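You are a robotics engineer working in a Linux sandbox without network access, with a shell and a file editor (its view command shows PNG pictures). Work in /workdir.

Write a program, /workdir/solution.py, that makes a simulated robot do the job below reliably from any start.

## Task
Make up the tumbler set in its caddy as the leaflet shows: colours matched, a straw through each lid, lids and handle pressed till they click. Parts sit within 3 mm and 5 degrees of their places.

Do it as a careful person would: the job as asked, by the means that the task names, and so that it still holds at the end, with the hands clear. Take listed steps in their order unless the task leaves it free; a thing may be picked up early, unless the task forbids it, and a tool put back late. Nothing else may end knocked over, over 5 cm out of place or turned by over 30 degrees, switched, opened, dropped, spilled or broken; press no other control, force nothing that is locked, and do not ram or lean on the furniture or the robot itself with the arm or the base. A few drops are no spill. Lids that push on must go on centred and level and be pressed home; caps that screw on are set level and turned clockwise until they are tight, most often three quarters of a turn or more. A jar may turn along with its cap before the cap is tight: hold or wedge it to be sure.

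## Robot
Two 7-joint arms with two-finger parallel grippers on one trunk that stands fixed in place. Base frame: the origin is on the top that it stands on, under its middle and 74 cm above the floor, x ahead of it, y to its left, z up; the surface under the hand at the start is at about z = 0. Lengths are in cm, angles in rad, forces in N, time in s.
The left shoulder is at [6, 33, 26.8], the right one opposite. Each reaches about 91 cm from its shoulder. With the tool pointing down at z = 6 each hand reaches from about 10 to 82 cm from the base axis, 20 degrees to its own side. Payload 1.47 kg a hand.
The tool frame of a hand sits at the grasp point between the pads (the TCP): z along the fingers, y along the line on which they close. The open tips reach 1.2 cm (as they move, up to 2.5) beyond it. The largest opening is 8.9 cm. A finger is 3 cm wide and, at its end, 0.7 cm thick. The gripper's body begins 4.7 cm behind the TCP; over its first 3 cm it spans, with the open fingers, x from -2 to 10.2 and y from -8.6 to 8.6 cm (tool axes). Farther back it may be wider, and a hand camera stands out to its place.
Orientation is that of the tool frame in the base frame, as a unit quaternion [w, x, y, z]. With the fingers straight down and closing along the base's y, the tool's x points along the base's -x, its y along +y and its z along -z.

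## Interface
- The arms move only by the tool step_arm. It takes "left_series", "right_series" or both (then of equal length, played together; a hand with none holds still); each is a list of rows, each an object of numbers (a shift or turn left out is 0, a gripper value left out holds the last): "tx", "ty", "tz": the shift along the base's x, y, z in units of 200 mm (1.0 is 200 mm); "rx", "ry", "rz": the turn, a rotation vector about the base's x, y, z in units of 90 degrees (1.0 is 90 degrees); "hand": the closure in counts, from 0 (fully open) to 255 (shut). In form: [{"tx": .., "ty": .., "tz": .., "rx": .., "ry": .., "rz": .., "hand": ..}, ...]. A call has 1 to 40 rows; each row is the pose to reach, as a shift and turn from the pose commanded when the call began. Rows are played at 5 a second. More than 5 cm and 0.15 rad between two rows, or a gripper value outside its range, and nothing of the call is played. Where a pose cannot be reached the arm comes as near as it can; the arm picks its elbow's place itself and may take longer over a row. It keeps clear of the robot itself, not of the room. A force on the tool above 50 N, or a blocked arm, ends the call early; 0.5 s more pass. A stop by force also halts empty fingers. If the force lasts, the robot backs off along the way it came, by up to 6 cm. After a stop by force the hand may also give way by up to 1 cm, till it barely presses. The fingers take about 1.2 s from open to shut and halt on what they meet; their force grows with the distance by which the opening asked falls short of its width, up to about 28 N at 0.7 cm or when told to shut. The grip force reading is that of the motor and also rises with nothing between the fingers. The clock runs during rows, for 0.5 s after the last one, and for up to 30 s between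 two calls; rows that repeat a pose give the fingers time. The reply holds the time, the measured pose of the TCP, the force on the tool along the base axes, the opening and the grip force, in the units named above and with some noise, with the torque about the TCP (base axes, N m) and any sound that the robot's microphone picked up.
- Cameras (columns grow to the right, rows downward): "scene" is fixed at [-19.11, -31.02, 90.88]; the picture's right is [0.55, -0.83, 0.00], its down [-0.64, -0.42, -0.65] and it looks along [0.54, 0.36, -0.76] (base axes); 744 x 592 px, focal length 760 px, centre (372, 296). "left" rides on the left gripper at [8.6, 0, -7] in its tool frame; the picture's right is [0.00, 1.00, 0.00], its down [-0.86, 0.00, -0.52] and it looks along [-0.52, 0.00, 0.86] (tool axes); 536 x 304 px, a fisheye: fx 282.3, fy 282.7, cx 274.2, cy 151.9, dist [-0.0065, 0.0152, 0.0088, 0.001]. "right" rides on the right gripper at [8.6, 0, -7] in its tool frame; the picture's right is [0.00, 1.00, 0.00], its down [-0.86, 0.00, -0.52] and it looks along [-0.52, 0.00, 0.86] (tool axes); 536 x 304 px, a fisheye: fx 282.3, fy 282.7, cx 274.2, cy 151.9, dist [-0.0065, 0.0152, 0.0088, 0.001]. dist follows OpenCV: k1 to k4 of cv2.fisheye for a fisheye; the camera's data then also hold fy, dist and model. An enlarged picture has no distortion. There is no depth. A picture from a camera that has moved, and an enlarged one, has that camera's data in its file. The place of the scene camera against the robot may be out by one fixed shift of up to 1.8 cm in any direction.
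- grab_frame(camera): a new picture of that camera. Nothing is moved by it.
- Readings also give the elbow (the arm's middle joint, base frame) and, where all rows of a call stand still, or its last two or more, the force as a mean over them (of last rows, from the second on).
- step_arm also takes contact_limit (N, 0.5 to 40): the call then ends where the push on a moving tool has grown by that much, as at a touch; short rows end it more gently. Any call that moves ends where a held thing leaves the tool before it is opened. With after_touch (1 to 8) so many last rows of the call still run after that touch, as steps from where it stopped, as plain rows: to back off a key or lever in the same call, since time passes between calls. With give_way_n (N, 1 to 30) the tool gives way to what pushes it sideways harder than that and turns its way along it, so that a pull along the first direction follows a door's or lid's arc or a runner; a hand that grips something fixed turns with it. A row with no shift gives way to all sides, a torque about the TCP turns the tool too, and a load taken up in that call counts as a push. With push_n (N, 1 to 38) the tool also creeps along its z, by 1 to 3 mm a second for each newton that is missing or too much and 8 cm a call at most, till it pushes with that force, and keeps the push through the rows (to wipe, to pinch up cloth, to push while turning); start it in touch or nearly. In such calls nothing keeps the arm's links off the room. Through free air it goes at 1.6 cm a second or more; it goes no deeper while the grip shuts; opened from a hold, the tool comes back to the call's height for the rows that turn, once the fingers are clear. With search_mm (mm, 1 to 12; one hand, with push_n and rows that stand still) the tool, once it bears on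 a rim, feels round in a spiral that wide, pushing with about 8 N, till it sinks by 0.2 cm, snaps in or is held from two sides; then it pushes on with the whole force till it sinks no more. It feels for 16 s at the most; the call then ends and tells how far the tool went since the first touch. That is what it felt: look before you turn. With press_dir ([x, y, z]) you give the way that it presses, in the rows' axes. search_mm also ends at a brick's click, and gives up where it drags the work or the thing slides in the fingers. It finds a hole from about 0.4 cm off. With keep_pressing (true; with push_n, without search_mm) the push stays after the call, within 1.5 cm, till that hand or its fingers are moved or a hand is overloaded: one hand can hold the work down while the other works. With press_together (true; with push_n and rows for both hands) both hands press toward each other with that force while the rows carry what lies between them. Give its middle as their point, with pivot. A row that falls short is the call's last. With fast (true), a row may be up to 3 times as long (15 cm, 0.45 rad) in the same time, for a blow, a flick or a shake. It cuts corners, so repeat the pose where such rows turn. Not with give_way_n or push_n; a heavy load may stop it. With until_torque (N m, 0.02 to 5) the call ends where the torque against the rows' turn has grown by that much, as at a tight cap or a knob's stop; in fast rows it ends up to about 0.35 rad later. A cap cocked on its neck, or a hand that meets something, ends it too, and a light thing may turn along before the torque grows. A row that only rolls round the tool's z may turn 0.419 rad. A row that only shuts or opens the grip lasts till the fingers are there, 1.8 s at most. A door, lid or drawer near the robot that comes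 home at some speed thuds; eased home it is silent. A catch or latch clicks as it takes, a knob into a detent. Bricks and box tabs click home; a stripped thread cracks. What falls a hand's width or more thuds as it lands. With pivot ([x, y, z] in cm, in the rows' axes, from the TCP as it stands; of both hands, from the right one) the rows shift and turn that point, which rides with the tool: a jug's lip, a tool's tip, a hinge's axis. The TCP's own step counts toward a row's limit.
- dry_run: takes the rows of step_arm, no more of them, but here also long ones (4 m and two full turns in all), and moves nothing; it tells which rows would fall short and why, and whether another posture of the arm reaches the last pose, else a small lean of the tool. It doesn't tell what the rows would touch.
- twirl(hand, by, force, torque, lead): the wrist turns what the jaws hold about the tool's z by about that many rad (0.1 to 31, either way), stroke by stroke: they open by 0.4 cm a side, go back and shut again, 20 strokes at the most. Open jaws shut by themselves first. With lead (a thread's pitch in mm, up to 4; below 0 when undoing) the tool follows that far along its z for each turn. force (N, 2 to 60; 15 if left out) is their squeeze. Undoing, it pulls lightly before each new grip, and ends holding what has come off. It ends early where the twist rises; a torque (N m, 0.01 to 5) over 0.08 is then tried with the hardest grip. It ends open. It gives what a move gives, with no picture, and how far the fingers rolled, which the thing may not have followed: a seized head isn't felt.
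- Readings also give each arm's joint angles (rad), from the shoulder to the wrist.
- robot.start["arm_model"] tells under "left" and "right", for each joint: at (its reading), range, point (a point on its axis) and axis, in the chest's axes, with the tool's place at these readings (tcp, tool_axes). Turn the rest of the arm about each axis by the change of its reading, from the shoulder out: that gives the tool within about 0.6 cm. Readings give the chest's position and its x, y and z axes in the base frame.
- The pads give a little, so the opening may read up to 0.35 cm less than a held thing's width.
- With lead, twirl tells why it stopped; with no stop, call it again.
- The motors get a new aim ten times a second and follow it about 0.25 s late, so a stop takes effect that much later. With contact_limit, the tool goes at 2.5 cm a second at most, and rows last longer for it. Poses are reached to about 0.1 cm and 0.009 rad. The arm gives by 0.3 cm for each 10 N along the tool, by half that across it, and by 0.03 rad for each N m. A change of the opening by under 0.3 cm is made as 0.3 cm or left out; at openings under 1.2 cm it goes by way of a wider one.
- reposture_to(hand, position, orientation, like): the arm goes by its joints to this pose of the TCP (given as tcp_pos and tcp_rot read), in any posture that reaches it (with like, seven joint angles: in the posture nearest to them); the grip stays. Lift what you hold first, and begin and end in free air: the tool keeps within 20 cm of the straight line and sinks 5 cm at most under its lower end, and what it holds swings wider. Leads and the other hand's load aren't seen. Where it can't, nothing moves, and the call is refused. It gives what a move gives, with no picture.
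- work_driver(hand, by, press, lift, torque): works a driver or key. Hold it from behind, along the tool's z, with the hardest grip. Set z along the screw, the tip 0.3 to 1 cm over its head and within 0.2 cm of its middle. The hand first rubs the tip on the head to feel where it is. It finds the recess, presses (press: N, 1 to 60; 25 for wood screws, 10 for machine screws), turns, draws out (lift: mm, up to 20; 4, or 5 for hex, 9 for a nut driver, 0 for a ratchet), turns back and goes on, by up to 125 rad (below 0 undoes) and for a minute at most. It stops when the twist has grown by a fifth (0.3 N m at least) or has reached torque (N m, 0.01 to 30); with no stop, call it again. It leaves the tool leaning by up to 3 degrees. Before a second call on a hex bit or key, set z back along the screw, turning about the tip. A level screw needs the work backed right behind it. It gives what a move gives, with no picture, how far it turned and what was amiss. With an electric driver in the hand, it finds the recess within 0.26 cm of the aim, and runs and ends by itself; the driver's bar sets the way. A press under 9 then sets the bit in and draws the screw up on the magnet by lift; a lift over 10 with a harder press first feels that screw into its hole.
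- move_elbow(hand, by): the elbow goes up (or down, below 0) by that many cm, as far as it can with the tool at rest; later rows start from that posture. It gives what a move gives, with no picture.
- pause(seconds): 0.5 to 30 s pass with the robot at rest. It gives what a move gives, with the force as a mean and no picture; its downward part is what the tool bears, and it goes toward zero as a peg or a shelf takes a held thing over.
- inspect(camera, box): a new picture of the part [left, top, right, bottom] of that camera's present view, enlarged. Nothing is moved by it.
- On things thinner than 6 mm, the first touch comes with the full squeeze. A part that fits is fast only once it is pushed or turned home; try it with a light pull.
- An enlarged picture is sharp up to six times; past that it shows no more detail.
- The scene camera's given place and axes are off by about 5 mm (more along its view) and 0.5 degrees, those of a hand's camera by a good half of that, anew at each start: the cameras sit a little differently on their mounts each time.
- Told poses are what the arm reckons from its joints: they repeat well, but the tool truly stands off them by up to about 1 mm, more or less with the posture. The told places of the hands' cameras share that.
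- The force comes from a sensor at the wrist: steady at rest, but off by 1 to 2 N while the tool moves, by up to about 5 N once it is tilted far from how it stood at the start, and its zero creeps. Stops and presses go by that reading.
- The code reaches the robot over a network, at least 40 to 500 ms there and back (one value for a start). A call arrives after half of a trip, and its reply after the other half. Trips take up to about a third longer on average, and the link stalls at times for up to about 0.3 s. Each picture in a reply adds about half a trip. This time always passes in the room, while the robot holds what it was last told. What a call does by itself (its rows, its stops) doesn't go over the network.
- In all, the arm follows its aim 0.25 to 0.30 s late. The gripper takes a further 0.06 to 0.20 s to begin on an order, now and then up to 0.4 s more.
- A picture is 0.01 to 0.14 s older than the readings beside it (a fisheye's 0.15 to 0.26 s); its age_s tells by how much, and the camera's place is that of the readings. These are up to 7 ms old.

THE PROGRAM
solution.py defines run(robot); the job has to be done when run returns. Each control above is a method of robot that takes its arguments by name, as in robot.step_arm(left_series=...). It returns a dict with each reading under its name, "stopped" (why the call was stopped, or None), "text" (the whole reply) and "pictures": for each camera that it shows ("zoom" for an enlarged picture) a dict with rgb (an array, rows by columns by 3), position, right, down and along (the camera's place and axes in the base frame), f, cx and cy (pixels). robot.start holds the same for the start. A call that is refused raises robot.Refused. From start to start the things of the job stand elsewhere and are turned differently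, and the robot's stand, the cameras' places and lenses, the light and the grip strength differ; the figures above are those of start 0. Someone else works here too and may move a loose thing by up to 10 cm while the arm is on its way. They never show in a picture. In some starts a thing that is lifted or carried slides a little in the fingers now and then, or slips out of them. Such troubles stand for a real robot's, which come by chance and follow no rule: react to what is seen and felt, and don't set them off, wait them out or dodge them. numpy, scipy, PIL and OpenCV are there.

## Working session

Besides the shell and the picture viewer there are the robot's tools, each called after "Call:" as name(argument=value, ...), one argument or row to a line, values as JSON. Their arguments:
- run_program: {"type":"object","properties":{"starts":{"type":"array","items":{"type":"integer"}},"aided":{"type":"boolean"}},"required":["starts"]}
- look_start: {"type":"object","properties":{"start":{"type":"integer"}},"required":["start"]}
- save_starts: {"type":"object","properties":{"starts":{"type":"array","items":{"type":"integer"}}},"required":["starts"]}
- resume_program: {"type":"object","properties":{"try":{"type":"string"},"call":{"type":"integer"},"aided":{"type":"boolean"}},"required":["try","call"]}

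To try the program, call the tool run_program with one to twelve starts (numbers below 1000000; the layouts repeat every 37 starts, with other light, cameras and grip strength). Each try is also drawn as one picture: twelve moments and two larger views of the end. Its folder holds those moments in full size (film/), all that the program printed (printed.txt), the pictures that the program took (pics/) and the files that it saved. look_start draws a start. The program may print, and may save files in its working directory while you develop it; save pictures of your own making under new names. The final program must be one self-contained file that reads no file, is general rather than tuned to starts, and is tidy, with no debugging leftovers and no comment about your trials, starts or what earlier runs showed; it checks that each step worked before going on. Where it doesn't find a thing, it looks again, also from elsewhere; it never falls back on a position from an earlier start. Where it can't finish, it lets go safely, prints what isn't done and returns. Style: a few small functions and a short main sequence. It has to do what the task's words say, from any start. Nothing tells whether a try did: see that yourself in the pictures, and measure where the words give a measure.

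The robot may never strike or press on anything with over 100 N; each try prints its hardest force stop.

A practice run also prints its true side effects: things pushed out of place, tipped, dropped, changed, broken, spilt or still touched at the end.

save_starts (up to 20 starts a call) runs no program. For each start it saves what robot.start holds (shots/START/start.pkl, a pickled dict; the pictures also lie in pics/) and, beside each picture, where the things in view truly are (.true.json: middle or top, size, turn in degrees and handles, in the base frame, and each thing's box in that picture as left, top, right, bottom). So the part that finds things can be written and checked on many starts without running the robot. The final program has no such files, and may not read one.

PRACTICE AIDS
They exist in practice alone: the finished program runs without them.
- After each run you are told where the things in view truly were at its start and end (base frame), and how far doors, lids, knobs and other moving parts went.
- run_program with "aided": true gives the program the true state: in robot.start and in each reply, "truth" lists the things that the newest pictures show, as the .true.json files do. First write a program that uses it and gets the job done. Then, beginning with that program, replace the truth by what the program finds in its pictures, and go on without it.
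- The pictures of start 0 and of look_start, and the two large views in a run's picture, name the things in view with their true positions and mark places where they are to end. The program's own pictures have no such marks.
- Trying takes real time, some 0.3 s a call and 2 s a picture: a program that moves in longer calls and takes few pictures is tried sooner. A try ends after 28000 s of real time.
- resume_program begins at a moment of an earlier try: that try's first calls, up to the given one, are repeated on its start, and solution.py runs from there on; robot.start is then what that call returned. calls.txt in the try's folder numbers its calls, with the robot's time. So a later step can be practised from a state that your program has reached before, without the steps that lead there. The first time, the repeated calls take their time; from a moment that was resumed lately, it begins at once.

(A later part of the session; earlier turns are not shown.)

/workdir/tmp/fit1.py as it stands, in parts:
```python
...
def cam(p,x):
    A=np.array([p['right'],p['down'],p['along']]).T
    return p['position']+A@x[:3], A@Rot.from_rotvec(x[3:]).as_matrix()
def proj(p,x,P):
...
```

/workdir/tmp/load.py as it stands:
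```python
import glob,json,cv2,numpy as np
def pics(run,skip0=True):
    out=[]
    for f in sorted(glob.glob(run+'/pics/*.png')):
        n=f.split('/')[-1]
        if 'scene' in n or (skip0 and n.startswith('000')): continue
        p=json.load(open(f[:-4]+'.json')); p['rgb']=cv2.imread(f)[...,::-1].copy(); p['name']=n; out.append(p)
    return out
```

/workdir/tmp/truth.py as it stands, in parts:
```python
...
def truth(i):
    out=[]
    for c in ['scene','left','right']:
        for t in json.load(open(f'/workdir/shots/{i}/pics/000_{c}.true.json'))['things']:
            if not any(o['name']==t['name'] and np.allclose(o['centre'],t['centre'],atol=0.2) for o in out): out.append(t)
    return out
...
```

View /workdir/tmp/a.png

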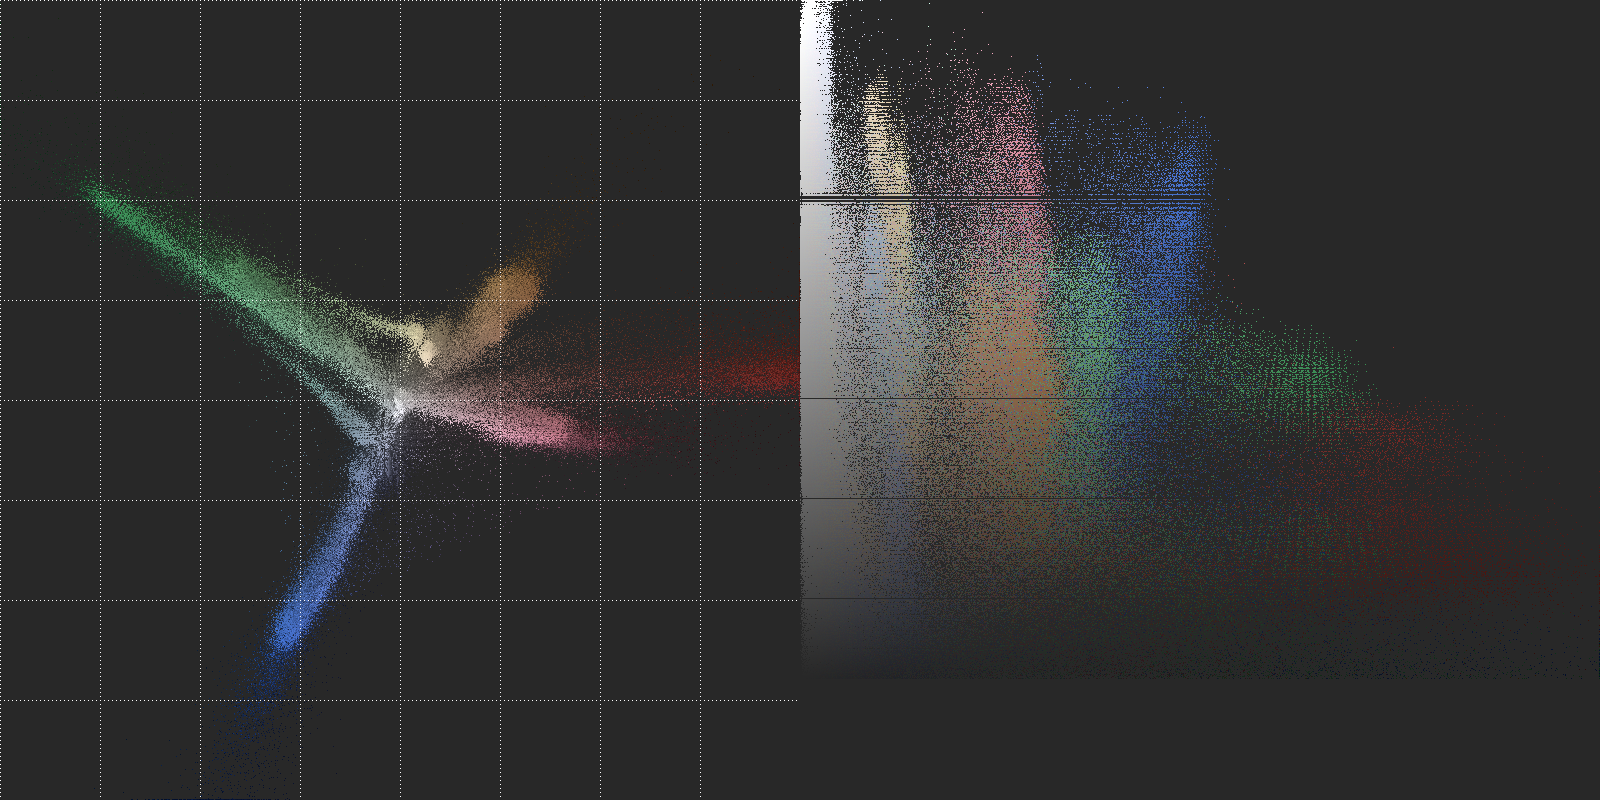

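```bash
cd /workdir; cat > dev/p1.py <<'E'
"""Makes up the tumbler set in its caddy: tumblers, lids, straws, handle. Lengths are in cm."""
from collections import namedtuple
from itertools import product

import cv2
import numpy as np
from numpy.linalg import inv, norm
from scipy.ndimage import gaussian_filter1d, map_coordinates
from scipy.spatial.transform import Rotation

X, Y, Z = np.eye(3)
DEG = np.pi / 180


class Miss(Exception):
    """A step did not go as it should."""


# ---------------------------------------------------------------- poses (4 x 4 matrices)

def frame(place=(0, 0, 0), turn=(0, 0, 0)):
    pose = np.eye(4)
    pose[:3, :3], pose[:3, 3] = Rotation.from_rotvec(turn).as_matrix(), place
    return pose


def spin(angle, axis=Z):
    return frame(turn=angle * axis)


def at(pose, points):
    return np.asarray(points) @ pose[:3, :3].T + pose[:3, 3]


def turn_of(pose):
    return Rotation.from_matrix(pose[:3, :3]).as_rotvec()


def unit(vectors):
    return vectors / (norm(vectors, axis=-1, keepdims=True) + 1e-9)


def hoop(radius, z, count=12):
    angles = np.arange(count) * 2 * np.pi / count
    return np.c_[radius * np.cos(angles), radius * np.sin(angles), np.full(count, z)]


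def lattice(xs, ys, zs):
    return np.array(list(product(xs, ys, zs)), float)


# ---------------------------------------------------------------- the things

# Chroma (r - g, g - b) / (r + g + b) of each material where the table counts as white.
CHROMA = {'pink': (.14, -.03), 'green': (-.16, .12), 'blue': (-.11, -.23), 'wood': (.11, .11)}
SHADES = [*CHROMA, 'dark']
RINGS = {colour: spin(angle * DEG) @ frame(5.8 * X)
         for colour, angle in (('pink', 0), ('green', 120), ('blue', 240))}
EYE = frame(20.6 * Z, 90 * DEG * Y)
YAWS = [spin(angle * DEG) for angle in range(0, 360, 3)]

# A tube's outline is where its shade falls (sign 1), rises (-1) or changes either way (0).
Tube = namedtuple('Tube', 'shade sign radius low high bore pose', defaults=(0, np.eye(4)))


class Thing:
    """Its shape as tubes, marks (shade, weight, points) to find it by, and the ways it may rest."""

    def __init__(self, name, tubes, marks, rests):
        self.name, self.tubes, self.marks, self.rests = name, tubes, marks, rests
        self.pose = None


def make_caddy():
    tubes = [Tube(colour, 1, 2.89, .6, 3, 2.41, ring) for colour, ring in RINGS.items()]
    tubes += [Tube('dark', 1, 9.58, 0, .55), Tube('dark', 1, .82, 3.83, 3.83)]
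    marks = [('dark', .3, hoop(9, 1)), ('dark', -.3, hoop(10.5, 1))]
    marks += [(colour, .4, at(ring, hoop(2.6, 2))) for colour, ring in RINGS.items()]
    return Thing('caddy', tubes, marks, YAWS)


def make_block():
    length = np.linspace(-10.3, 10.3, 9)
    around = np.r_[lattice(length, (-4, 4), [4]), lattice((-12, 12), np.linspace(-2, 2, 5), [4])]
    marks = [('wood', 1.3, lattice(length, (-2.3, 2.3), [4])), ('wood', -1, around),
             ('wood', -.3, hoop(.3, 4) + 8 * X)]
    return Thing('block', [], marks, YAWS)


def make_tumbler(colour):
    tubes = [Tube(colour, 1, 2.5, 6.5, 12.4), Tube(colour, 1, 2.22, .1, 3),
             Tube('dark', 1, 2.22, 12.5, 12.5)]
    marks = [(colour, .6, np.r_[hoop(1.5, 2), hoop(1.5, 6)]), (colour, -.6, hoop(4.5, 2)),
             ('dark', .6, hoop(1.3, 12)), ('dark', -.4, hoop(3.5, 12))]
    return Thing(colour + ' tumbler', tubes, marks, [np.eye(4)])


def make_lid(colour):
    tubes = [Tube(colour, 1, 2.92, 0, 1.38), Tube(colour, -1, .93, 1.55, 2.2)]
    marks = [(colour, 1.3, hoop(2.2, 1)), (colour, -1, hoop(4, 1)), (colour, -.3, hoop(.3, 2))]
    return Thing(colour + ' lid', tubes, marks, [np.eye(4)])


def make_handle():
    tubes = [Tube('dark', 1, .8, 0, 17.5), Tube('dark', 1, 2.5, -.6, .6, 1.6, EYE)]
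    rod = np.linspace(.7, 17, 10)
    around = np.r_[lattice([0], (-1.8, 1.8), rod), lattice([0], [0], (-1, -1.5, -2, 24, 24.5, 25))]
    marks = [('dark', .7, lattice([0], [0], rod)), ('dark', .3, at(EYE, hoop(2.05, 0))),
             ('dark', -1, around)]
    rests = [yaw @ frame((.8 + max(0, -20.6 * np.sin(slope))) * Z, (90 * DEG - slope) * Y)
             for yaw in YAWS for slope in np.radians([0, 9, 18, -9, -18])]
    return Thing('handle', tubes, marks, rests)


# ---------------------------------------------------------------- seeing

class View:
    """A picture of a hand's camera, split into how much of each shade it shows."""

    def __init__(self, camera, picture):
        self.camera, self.lens, self.told = camera, picture, np.eye(4)
        self.told[:3] = np.transpose([picture[k] for k in ('right', 'down', 'along', 'position')])
        rgb = cv2.GaussianBlur(picture['rgb'].astype(np.float32), (0, 0), .7)
        if 'dist' in picture:
            total = rgb.sum(2)
            camera.tint = np.median(rgb[total > np.median(total)], axis=0)
        rgb /= camera.tint
        rgb /= np.percentile(rgb.max(2), 75)
        self.total, self.shades = rgb.sum(2), {'dark': 1 - rgb.max(2)}
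        for shade, (a, b) in CHROMA.items():
            u, v = rgb[..., 0] - rgb[..., 1], rgb[..., 1] - rgb[..., 2]
            amount = (a * u + b * v - 1.5 * abs(a * v - b * u)) / (a * a + b * b)
            self.shades[shade] = np.maximum(amount, 0) / 2

    @property
    def pose(self):
        return self.told @ self.camera.mount

    def pixels(self, points):
        lens, rays = self.lens, at(inv(self.pose), points)
        if 'dist' in lens:
            angle = np.arctan2(norm(rays[..., :2], axis=-1), rays[..., 2])[..., None]
            flat = unit(rays[..., :2]) * angle * np.polyval([*lens['dist'][::-1], 1], angle ** 2)
        else:
            flat = rays[..., :2] / np.maximum(rays[..., 2:], .1)
        return flat * (lens['f'], lens.get('fy', lens['f'])) + (lens['cx'] - .5, lens['cy'] - .5)

    def sample(self, shade, points):
        """The shade where these points appear; nan outside the picture."""
        where = np.moveaxis(self.pixels(points), -1, 0)[::-1]
        return map_coordinates(self.shades[shade], where, order=1, cval=np.nan)


CORNER, CELL, CELLS = np.array([-20., -75, 1]), np.array([.5, .5, 1]), (190, 320, 13)
FINGER_ROW = 190


def fuse(views):
    """For each shade, how far the views agree that it fills each cell above the table."""
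    points = np.moveaxis(np.indices(CELLS), 0, -1).reshape(CELLS[0], -1, 3) * CELL + CORNER
    filled, weights = np.zeros((len(SHADES), *points.shape[:2]), np.float32), .02
    for view in views:
        u, v = np.moveaxis(view.pixels(points).astype(np.float32), -1, 0)
        weight = unit(points - view.pose[:3, 3])[..., 2] ** 4
        weight *= (u > 0) & (u < view.total.shape[1] - 1) & (v > 0) & (v < FINGER_ROW)
        for layer, shade in zip(filled, SHADES):
            share = view.shades[shade] * (4 if shade == 'dark' else 5 / (view.total + .2))
            layer += weight * cv2.remap(np.clip(share - (1.4 if shade == 'dark' else .6), 0, 1), u, v, cv2.INTER_LINEAR)
        weights = weights + weight
    return (filled / weights).reshape(-1, *CELLS)


def detect(filled, thing, taken=()):
    """The best of the thing's resting poses anywhere on the table, and its score (1 is perfect)."""
    shades = np.concatenate([[SHADES.index(s)] * len(points) for s, _, points in thing.marks])
    weights = np.concatenate([[w / len(points)] * len(points) for _, w, points in thing.marks])
    marks = np.concatenate([points for *_, points in thing.marks])
    best = (-1, None)
    for rest in thing.rests:
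        cells = np.rint(at(rest, marks) / CELL - Z).astype(int)
        cells[:, 2] = cells[:, 2].clip(0, CELLS[2] - 1)
        seeds = np.argwhere(filled[shades[0], 30:-30, 30:-30, cells[0, 2]] > .5) + 30 - cells[0, :2]
        for centre, radius in taken:
            seeds = seeds[norm(seeds * CELL[:2] + CORNER[:2] - centre, axis=1) > radius]
        steps = np.array(filled.strides) // filled.itemsize
        index = (seeds @ steps[1:3])[:, None] + np.c_[shades, cells] @ steps
        scores = filled.take(index, mode='clip') @ weights
        if len(seeds) and scores.max() > best[0]:
            best = scores.max(), frame([*seeds[scores.argmax()] * CELL[:2] + CORNER[:2], 0]) @ rest
    return best
E
cat > tmp/t1.py <<'E'
import sys,time; sys.path[:0]=['tmp','dev']
from load import *; from truth import truth
from p1 import *
np.set_printoptions(precision=2,suppress=True,linewidth=150)
class Cam: mount=np.eye(4)
ims=[]
for run in sorted(glob.glob('runs/009*')):
    i=int(run.split('start')[1]); T=truth(i); t0=time.time()
    F=fuse([View(Cam(),p) for p in pics(run)]); t1=time.time()
    ims.append(np.vstack([np.clip(np.stack([F[2,...,z]+F[4,...,z]*.5,F[1,...,z]+F[3,...,z]*.5+F[4,...,z]*.5,F[0,...,z]+F[3,...,z]+F[4,...,z]*.5],-1),0,1)[::-1,::-1]*255 for z in (0,3,11)]))
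    out=[]
    def err(name,c):
        return min([norm(np.array(t['centre'])[:2]-c[:2]) for t in T if t['name']==name])
    s,P=detect(F,make_caddy()); cad=P; y=[t for t in T if t['name']=='tumbler caddy'][0]['yaw']
    out.append('cad %.2f e%.1f y%.0f'%(s,err('tumbler caddy',P[:3,3]),(turn_of(P)[2]/DEG-y-90+180)%360-180))
    s,P=detect(F,make_block()); out.append('blk %.2f e%.1f straws %s'%(s,err('straw block',P[:3,3]),np.array([err('steel straw',at(P,[x,0,0])) for x in(-7.5,-2.5,2.5)])))
    s,P=detect(F,make_handle()); h=[t for t in T if t['name']=='caddy handle'][0]; out.append('han %.2f e%.1f dir %s'%(s,err('caddy handle',at(P,[0,0,11.55])),P[:3,2]))
    print(i,' | '.join(out)); out=[]
    for c in RINGS:
        t=make_tumbler(c); s,P=detect(F,t); s2=detect(F,t,[(P[:2,3],5)])[0]; out.append('t %.2f(%.2f) e%.1f'%(s,s2,err('straw tumbler',P[:3,3])))
        l=make_lid(c); s,Q=detect(F,l); s2=detect(F,l,[(Q[:2,3],5)])[0]; s3=detect(F,l,[(Q[:2,3],5),(P[:2,3],4),(cad[:2,3],9)])[0]; out.append('l %.2f(%.2f,%.2f) e%.1f'%(s,s2,s3,err('straw lid',Q[:3,3])))
    print('   ',' | '.join(out),'%.1f %.1f'%(t1-t0,time.time()-t1))
cv2.imwrite('tmp/a.png',np.vstack([np.hstack(ims[:4]),np.hstack(ims[4:])]))
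E
python tmp/t1.py
```

```text
1 cad 1.00 e0.6 y-6 | blk 0.63 e5.2 straws [0.35 0.45 0.47] | han 0.84 e76.3 dir [ 0.87 -0.39 -0.31]
    t 1.01(0.48) e0.6 | l 1.15(1.07,0.12) e0.3 | t 1.02(0.57) e0.4 | l 1.25(1.11,0.60) e0.3 | t 0.94(0.46) e0.2 | l 1.18(0.99,0.23) e0.0 2.4 0.4
2 cad 1.19 e0.5 y0 | blk 0.64 e5.4 straws [0.42 0.4  5.4 ] | han 0.84 e83.0 dir [ 0.85 -0.43 -0.31]
    t 1.04(0.49) e0.4 | l 1.14(0.76,0.25) e0.2 | t 1.05(0.58) e0.1 | l 1.13(0.81,0.27) e0.1 | t 1.03(0.40) e0.4 | l 1.28(0.79,0.25) e0.3 2.3 0.5
20 cad 1.23 e0.2 y-9 | blk 0.64 e5.2 straws [0.34 0.23 0.4 ] | han 0.89 e0.1 dir [-0.21  0.98  0.  ]
    t 0.91(0.49) e0.7 | l 1.26(1.08,0.17) e0.4 | t 1.04(0.53) e0.2 | l 1.13(0.89,0.22) e0.1 | t 1.07(0.48) e0.3 | l 1.24(0.89,0.23) e0.4 2.2 0.3
23 cad 1.07 e0.3 y7 | blk 0.63 e0.3 straws [0.19 0.26 0.33] | han 0.96 e0.3 dir [ 0.21 -0.98  0.  ]
    t 1.05(0.48) e0.5 | l 1.29(1.04,0.23) e0.2 | t 1.05(0.73) e0.2 | l 1.07(0.83,0.62) e0.3 | t 0.92(0.36) e0.4 | l 1.15(0.86,0.34) e0.3 2.1 0.4
27 cad 1.12 e0.2 y6 | blk 0.76 e0.4 straws [0.78 0.6  0.32] | han 0.91 e0.3 dir [ 0.05 -1.    0.  ]
    t 1.06(0.40) e0.2 | l 1.16(0.95,0.21) e0.2 | t 0.93(0.53) e0.2 | l 1.16(0.89,0.50) e0.3 | t 1.08(0.41) e0.3 | l 1.06(0.92,0.34) e0.4 2.1 0.3
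32 cad 1.32 e0.2 y-1 | blk 0.74 e0.1 straws [0.42 0.29 0.11] | han 0.89 e0.3 dir [-0.78 -0.63  0.  ]
    t 0.97(0.41) e0.2 | l 1.21(0.97,0.62) e0.4 | t 0.94(0.49) e0.7 | l 1.19(0.82,0.26) e0.3 | t 0.99(0.40) e0.2 | l 1.11(0.81,0.28) e0.3 2.0 0.4
34 cad 1.27 e0.4 y-3 | blk 0.67 e0.5 straws [5.09 0.38 0.64] | han 0.86 e76.7 dir [ 0.85 -0.43 -0.31]
    t 1.06(0.49) e52.4 | l 1.07(0.95,0.39) e0.3 | t 1.01(0.58) e39.8 | l 1.16(0.86,0.48) e0.2 | t 0.96(0.42) e0.4 | l 1.21(0.89,0.23) e0.1 2.0 0.5
7 cad 1.32 e0.4 y2 | blk 0.69 e0.4 straws [0.29 0.4  0.41] | han 0.90 e0.1 dir [-0.74  0.67  0.  ]
    t 1.07(0.44) e0.4 | l 1.15(1.04,0.16) e0.0 | t 1.04(0.58) e0.4 | l 1.18(0.93,0.30) e0.3 | t 1.00(0.43) e0.5 | l 1.25(0.93,0.22) e0.1 2.1 0.4[ WARN:0@20.692] global loadsave.cpp:1063 imwrite_ Unsupported depth image for selected encoder is fallbacked to CV_8U.
```

View /workdir/tmp/a.png

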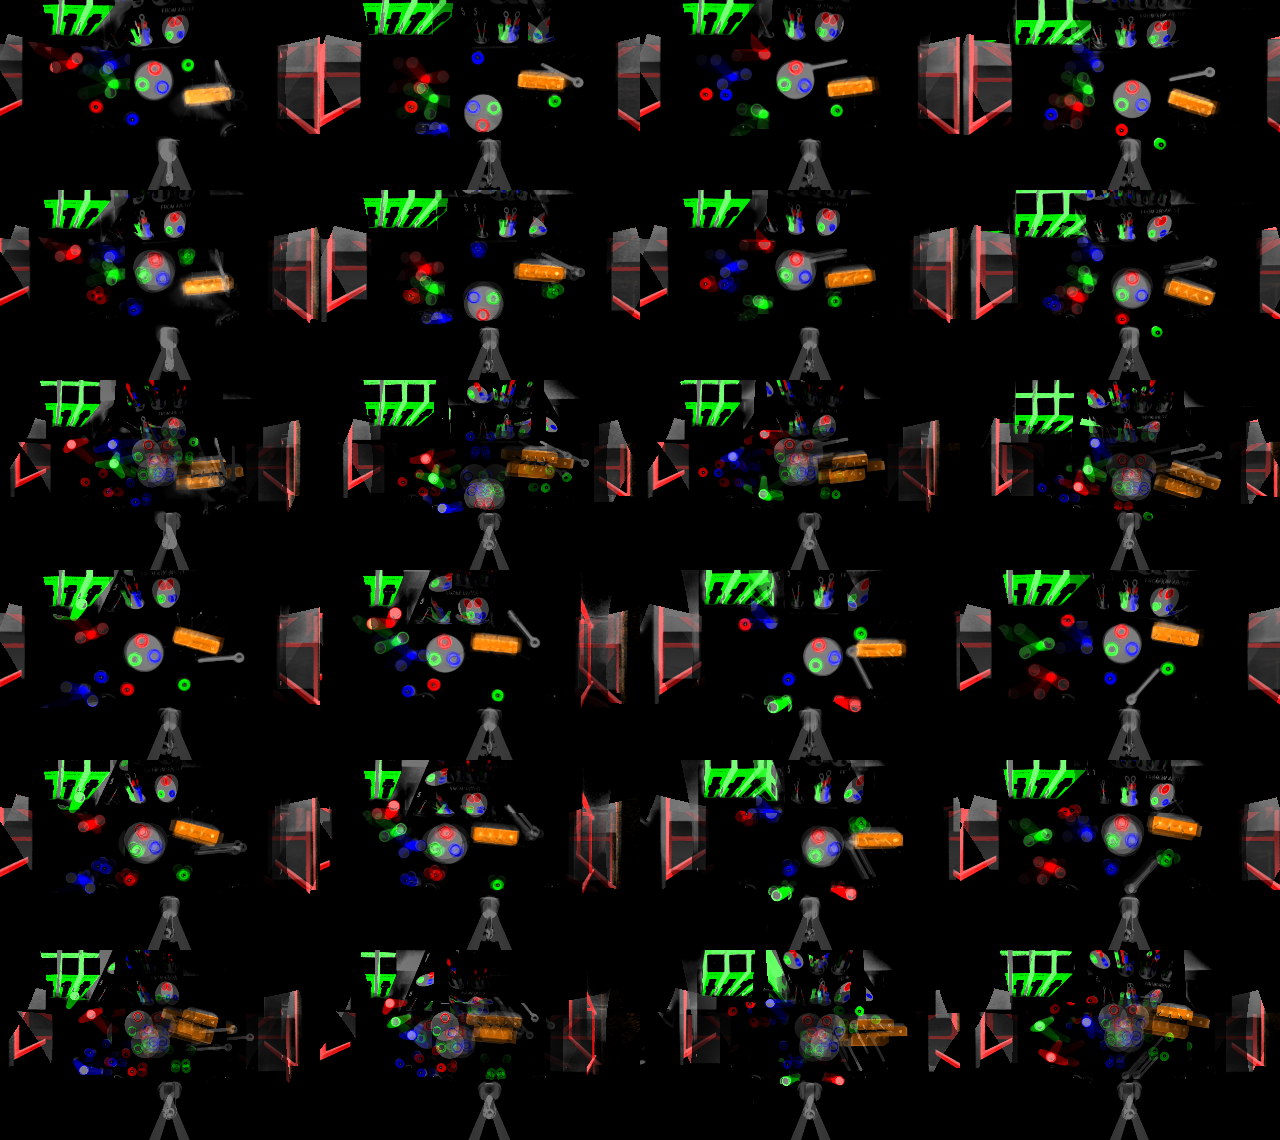

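```bash
cd /workdir; python - <<'E'
import re
s=open('dev/p1.py').read()
s=s.replace("""    marks = [('wood', 1.3, lattice(length, (-2.3, 2.3), [4])), ('wood', -1, around),
             ('wood', -.3, hoop(.3, 4) + 8 * X)]
    return Thing('block', [], marks, YAWS)""","""    marks = [('wood', 1.2, lattice(length, (-2.4, 2.4), [5])), ('wood', -1, around)]
    return Thing('block', [], marks, YAWS[:60])""").replace("lattice(length, (-4, 4), [4]), lattice((-12, 12), np.linspace(-2, 2, 5), [4])","lattice(length, (-3.6, 3.6), [5]), lattice((-11.6, 11.6), np.linspace(-2, 2, 9), [5])")
s=s.replace("hoop(2.6, 2)))","hoop(2.6, 3)))")
s=s.replace("{'dark': 1 - rgb.max(2)}","{'dark': 1 - 2 * rgb.max(2) + rgb.min(2)}")
s=s.replace("""            share = view.shades[shade] * (4 if shade == 'dark' else 5 / (view.total + .2))
            layer += weight * cv2.remap(np.clip(share - (1.4 if shade == 'dark' else .6), 0, 1), u, v, cv2.INTER_LINEAR)
""","""            share = view.shades[shade] * (3.5 if shade == 'dark' else 5.5 / (view.total + .2))
            layer += weight * cv2.remap(np.clip(share - 1, 0, 1), u, v, cv2.INTER_LINEAR)
""").replace("np.float32), .02","np.float32), .1")
s+='''

def outline(tube, pose, eye):
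    """Points of the tube's outline as seen from the eye, and the way out across it at each."""
    pose = pose @ tube.pose
    eye, radial = at(inv(pose), eye), hoop(1, 0, 48)
    points, outward = [], []
    for (z, face), (radius, wall) in product(((tube.low, -1), (tube.high, 1)),
                                             ((tube.radius, 1), (tube.bore, -1))):
        rim = radial * radius + z * Z
        ray = eye - rim
        shows = (face * ray[:, 2] * wall * (radial * ray).sum(1) < 0) & (radius > 0)
        across = unit(np.cross(np.cross(Z, radial), ray))
        across *= np.sign((across * (wall * radial + face * Z)).sum(1, keepdims=True))
        points.append(rim[shows]), outward.append(across[shows])
    if norm(eye[:2]) > tube.radius:
        heights = np.arange(tube.low + .3, tube.high - .2, .4)[:, None]
        for side in (-1, 1):
            angle = np.arctan2(eye[1], eye[0]) + side * np.arccos(tube.radius / norm(eye[:2]))
            across = spin(angle)[:3, 0]
            points.append(across * tube.radius + heights * Z), outward.append(across + 0 * heights)
    return at(pose, np.concatenate(points)), np.concatenate(outward) @ pose[:3, :3].T


def edges(view, tube, pose, reach):
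    """Outline points in the picture, how far out the nearest clear edge lies, and its clearness."""
    points, outward = outline(tube, pose, view.pose[:3, 3])
    steps = np.linspace(-1.3, 1.3, 27) * reach
    profile = view.sample(tube.shade, points[:, None] + outward[:, None] * steps[:, None])
    seen = ~np.isnan(profile).any(1)
    slope = gaussian_filter1d(profile[seen], 1.5, axis=1, order=1)
    slope = np.maximum(-tube.sign * slope if tube.sign else abs(slope), 0)
    peak = slope[:, 3:-3].argmax(1) + 3
    before, top, after = (slope[np.arange(len(peak)), peak + k] for k in (-1, 0, 1))
    offset = steps[peak] + (after - before) / (4 * top - 2 * before - 2 * after + 1e-9) * reach / 10
    clear = np.clip(top / .015, 0, 1) * (top > np.maximum(before, after))
    return points[seen], outward[seen], offset * (clear > 0), clear


def fit(views, tubes, pose, slack, reach, mount_slack=(0,) * 6):
    """Moves the pose, by about its slack (shift, turn), till the outline lies on the edges seen.

    Returns the pose and the share of the outline that agrees. With mount_slack it also corrects
    how the views' camera sits on its hand.
    """
    scale, moved = np.r_[slack, mount_slack], np.zeros(12)
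    for span in np.geomspace(reach, .2, 6):
        rows, offsets, clear = [], [], []
        for view, tube in product(views, tubes):
            points, outward, offset, sure = edges(view, tube, pose, span)
            row = []
            for body, sign in ((pose, 1), (view.pose, -1)):
                way = sign * outward @ body[:3, :3]
                row += [way, np.cross(at(inv(body), points), way)]
            rows.append(np.hstack(row) * scale), offsets.append(offset), clear.append(sure)
        rows, offsets, clear = map(np.concatenate, (rows, offsets, clear))
        step = np.zeros(12)
        for tolerance in span * np.array([1, .6, .4, .3, .2, .2]):
            weights = clear * 25 / (1 + ((offsets - rows @ step) / tolerance) ** 2) ** 2
            step = np.linalg.solve(rows.T * weights @ rows + np.eye(12), rows.T * weights @ offsets - moved)
        moved += step
        shift, turn, mount_shift, mount_turn = (step * scale).reshape(4, 3)
        pose = pose @ frame(shift, turn)
        views[0].camera.mount = views[0].camera.mount @ frame(mount_shift, mount_turn)
    return pose, clear @ (abs(offsets - rows @ step) < .08) / max(len(clear), 20)
'''
open('dev/p1.py','w').write(s)
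E
cat > tmp/t1.py <<'E'
import sys,time; sys.path[:0]=['tmp','dev']
from load import *; from truth import truth
from p1 import *
np.set_printoptions(precision=2,suppress=True,linewidth=150)
class Cam: mount=np.eye(4)
ims=[]
for run in sorted(glob.glob('runs/009*')):
    i=int(run.split('start')[1]); T=truth(i); t0=time.time()
    V=[View(Cam(),p) for p in pics(run)]; F=fuse(V); t1=time.time()
    out=[]
    def err(name,c):
        return min([norm(np.array(t['centre'])[:2]-c[:2]) for t in T if t['name']==name])
    c=make_caddy(); s,P=detect(F,c); y=[t for t in T if t['name']=='tumbler caddy'][0]['yaw']
    P2,q=fit(V,c.tubes,P,(1,1,0,0,0,.2),1.)
    out.append('cad %.2f e%.1f y%.0f -> q%.2f e%.2f y%.1f'%(s,err('tumbler caddy',P[:3,3]),(turn_of(P)[2]/DEG-y-90+180)%360-180,q,err('tumbler caddy',P2[:3,3]),(turn_of(P2)[2]/DEG-y-90+180)%360-180))
    s,P=detect(F,make_block()); out.append('blk %.2f e%.1f straws %s'%(s,err('straw block',P[:3,3]),np.array([err('steel straw',at(P,[x,0,0])) for x in(-7.5,-2.5,2.5,7.5)])))
    H=make_handle(); s,P=detect(F,H); h=[t for t in T if t['name']=='caddy handle'][0]
    P2,q=fit(V,H.tubes,P,(1,1,1,.1,.1,1),1.2)
    out.append('\n   han %.2f e%.1f dir %s -> q%.2f %s vs %s dir %s n %s'%(s,err('caddy handle',at(P,[0,0,11.55])),P[:3,2],q,at(P2,[0,0,11.55]),h['centre'],P2[:3,2],P2[:3,0]))
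    print(i,' | '.join(out),'%.1f'%(time.time()-t1)); out=[]
    for k,(v,p) in enumerate(zip(V,pics(run))):
      if i in(1,2,34) and k in (4,5,6):
        im=cv2.resize(p['rgb'][...,::-1],None,fx=3,fy=3,interpolation=cv2.INTER_CUBIC)
        for t in H.tubes:
            for u in v.pixels(outline(t,P2,v.pose[:3,3])[0]): cv2.circle(im,(int(u[0]*3+1),int(u[1]*3+1)),1,(0,255,255),-1)
        u=(v.pixels(at(P2,[0,0,11.5]))*3).astype(int); im=cv2.copyMakeBorder(im,600,600,600,600,0); ims.append(im[u[1]+350:u[1]+850,u[0]+350:u[0]+850])
    for c in RINGS:
        t=make_tumbler(c); s,P=detect(F,t); s2=detect(F,t,[(P[:2,3],5)])[0]; out.append('t %.2f(%.2f) e%.1f'%(s,s2,err('straw tumbler',P[:3,3])))
        l=make_lid(c); s,Q=detect(F,l); s2=detect(F,l,[(Q[:2,3],5)])[0]; s3=detect(F,l,[(Q[:2,3],5),(P[:2,3],4),(P2[:2,3]*0+[t for t in T if t['name']=='tumbler caddy'][0]['centre'][:2],9)])[0]; out.append('l %.2f(%.2f,%.2f) e%.1f'%(s,s2,s3,err('straw lid',Q[:3,3])))
    print('   ',' | '.join(out))
cv2.imwrite('tmp/a.png',np.vstack([np.hstack(ims[k:k+3]) for k in(0,3,6)]))
E
python tmp/t1.py; python - <<'E'
import json
print([[round(x) for x in json.load(open(f'/workdir/shots/{i}/pics/000_scene.json'))['position']] for i in range(37)])
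E
```

```text
1 cad 0.72 e0.6 y-9 -> q0.25 e0.15 y0.5 | blk 0.51 e3.7 straws [1.4  1.45 1.49 3.69] | 
   han 0.74 e0.5 dir [-0.93 -0.2   0.31] -> q0.23 [ 33.79 -26.22   3.99] vs [33.8, -26.3, 4.3] dir [-0.92 -0.23  0.31] n [-0.21 -0.37 -0.91] 0.7
    t 0.95(0.43) e0.1 | l 1.10(1.03,0.11) e0.3 | t 0.95(0.41) e0.4 | l 1.20(0.97,0.41) e0.3 | t 0.86(0.46) e0.2 | l 1.12(0.86,0.21) e0.0
2 cad 0.79 e0.5 y-6 -> q0.28 e0.05 y-0.2 | blk 0.44 e2.6 straws [2.39 2.4  2.43 2.57] | 
   han 0.71 e0.3 dir [-0.45 -0.89  0.  ] -> q0.25 [ 37.42 -36.57   0.7 ] vs [37.5, -36.4, 0.8] dir [-0.45 -0.9  -0.02] n [-0.09  0.07 -0.99] 0.6
    t 0.96(0.43) e0.4 | l 1.04(0.68,0.21) e0.2 | t 0.96(0.39) e0.1 | l 1.00(0.69,0.16) e0.1 | t 0.89(0.38) e0.4 | l 1.25(0.69,0.12) e0.3
20 cad 0.88 e0.7 y-9 -> q0.27 e0.11 y-0.6 | blk 0.52 e0.7 straws [4.76 0.77 0.69 0.73] | 
   han 0.87 e0.1 dir [-0.21  0.98  0.  ] -> q0.18 [42.2  -7.22  0.83] vs [42.1, -7.6, 1.0] dir [-0.18  0.98 -0.01] n [ 0.39  0.06 -0.92] 0.6
    t 0.84(0.46) e0.4 | l 1.20(1.05,0.14) e0.4 | t 0.97(0.39) e0.2 | l 1.04(0.78,0.21) e0.4 | t 0.96(0.47) e0.3 | l 1.13(0.83,0.20) e0.4
23 cad 0.73 e0.2 y-11 -> q0.28 e0.04 y-0.2 | blk 0.45 e0.4 straws [4.77 0.32 0.4  0.64] | 
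   han 0.92 e0.3 dir [ 0.21 -0.98  0.  ] -> q0.26 [ 36.95 -31.46   1.01] vs [37.0, -31.6, 0.8] dir [ 0.19 -0.98 -0.01] n [ 0.07  0.03 -1.  ] 0.6
    t 0.98(0.43) e0.6 | l 1.23(0.98,0.05) e0.3 | t 1.01(0.59) e0.2 | l 0.67(0.64,0.50) e0.3 | t 0.84(0.33) e0.3 | l 1.02(0.75,0.19) e0.3
27 cad 0.76 e0.7 y-6 -> q0.20 e0.38 y0.1 | blk 0.66 e0.4 straws [5.05 0.46 0.47 0.39] | 
   han 0.88 e0.3 dir [ 0.05 -1.    0.  ] -> q0.26 [ 30.17 -25.83   0.89] vs [30.4, -25.8, 0.8] dir [ 0.09 -1.   -0.01] n [-0.16 -0.   -0.99] 0.6
    t 0.99(0.37) e0.2 | l 1.12(0.86,0.07) e0.2 | t 0.86(0.43) e0.2 | l 1.12(0.76,0.38) e0.3 | t 0.95(0.36) e0.3 | l 0.94(0.77,0.24) e0.4
32 cad 1.10 e0.3 y-1 -> q0.21 e0.15 y0.1 | blk 0.71 e0.6 straws [5.06 0.8  0.51 0.13] | 
   han 0.83 e0.3 dir [-0.78 -0.63  0.  ] -> q0.16 [ 45.49 -16.78   0.56] vs [45.6, -17.1, 0.8] dir [-0.78 -0.63  0.02] n [ 0.04 -0.08 -1.  ] 0.6
    t 0.89(0.38) e0.2 | l 1.15(0.93,0.50) e0.4 | t 0.85(0.44) e0.0 | l 1.14(0.73,0.20) e0.3 | t 0.91(0.38) e0.2 | l 0.98(0.75,0.20) e0.3
34 cad 0.80 e0.8 y6 -> q0.12 e0.19 y0.4 | blk 0.53 e0.8 straws [5.62 0.78 0.78 0.72] | 
   han 0.76 e0.4 dir [0.89 0.45 0.  ] -> q0.20 [ 26.17 -25.83   0.6 ] vs [25.9, -25.4, 0.8] dir [0.88 0.47 0.  ] n [ 0.06 -0.1  -0.99] 0.6
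    t 0.96(0.35) e52.4 | l 1.03(0.92,0.36) e0.3 | t 0.92(0.50) e39.8 | l 1.13(0.74,0.48) e0.2 | t 0.84(0.38) e0.6 | l 1.13(0.83,0.19) e0.1
7 cad 0.70 e0.4 y-13 -> q0.17 e0.17 y-0.3 | blk 0.52 e0.4 straws [4.9  0.29 0.52 0.66] | 
   han 0.85 e0.1 dir [-0.74  0.67  0.  ] -> q0.19 [16.19 -6.89  0.13] vs [16.4, -6.9, 0.8] dir [-0.74  0.67 -0.02] n [-0.04 -0.07 -1.  ] 0.6
    t 1.00(0.42) e0.4 | l 1.06(1.00,0.03) e0.0 | t 0.96(0.41) e0.4 | l 1.07(0.80,0.22) e0.3 | t 0.93(0.40) e0.3 | l 1.20(0.85,0.21) e0.1
[[-19, -31, 91], [-1, -16, 102], [-10, 0, 110], [-2, -2, 103], [0, -6, 105], [2, -30, 104], [-4, -7, 111], [1, 4, 99], [2, 3, 99], [-10, 6, 104], [-3, -18, 100], [5, -17, 107], [-21, 8, 108], [-2, 3, 99], [0, 96, 66], [3, 21, 103], [-5, -21, 115], [-8, 5, 105], [-6, -5, 105], [9, -5, 104], [10, 4, 105], [1, 16, 102], [-6, 94, 49], [-12, 4, 110], [-6, -5, 105], [-5, 10, 100], [-2, 0, 103], [-1, 80, 75], [-3, -5, 101], [-9, 4, 109], [9, -65, 42], [-23, -41, 64], [-9, -37, 95], [-26, -40, 71], [7, 77, 47], [-27, 147, 74], [2, 1, 116]]
```

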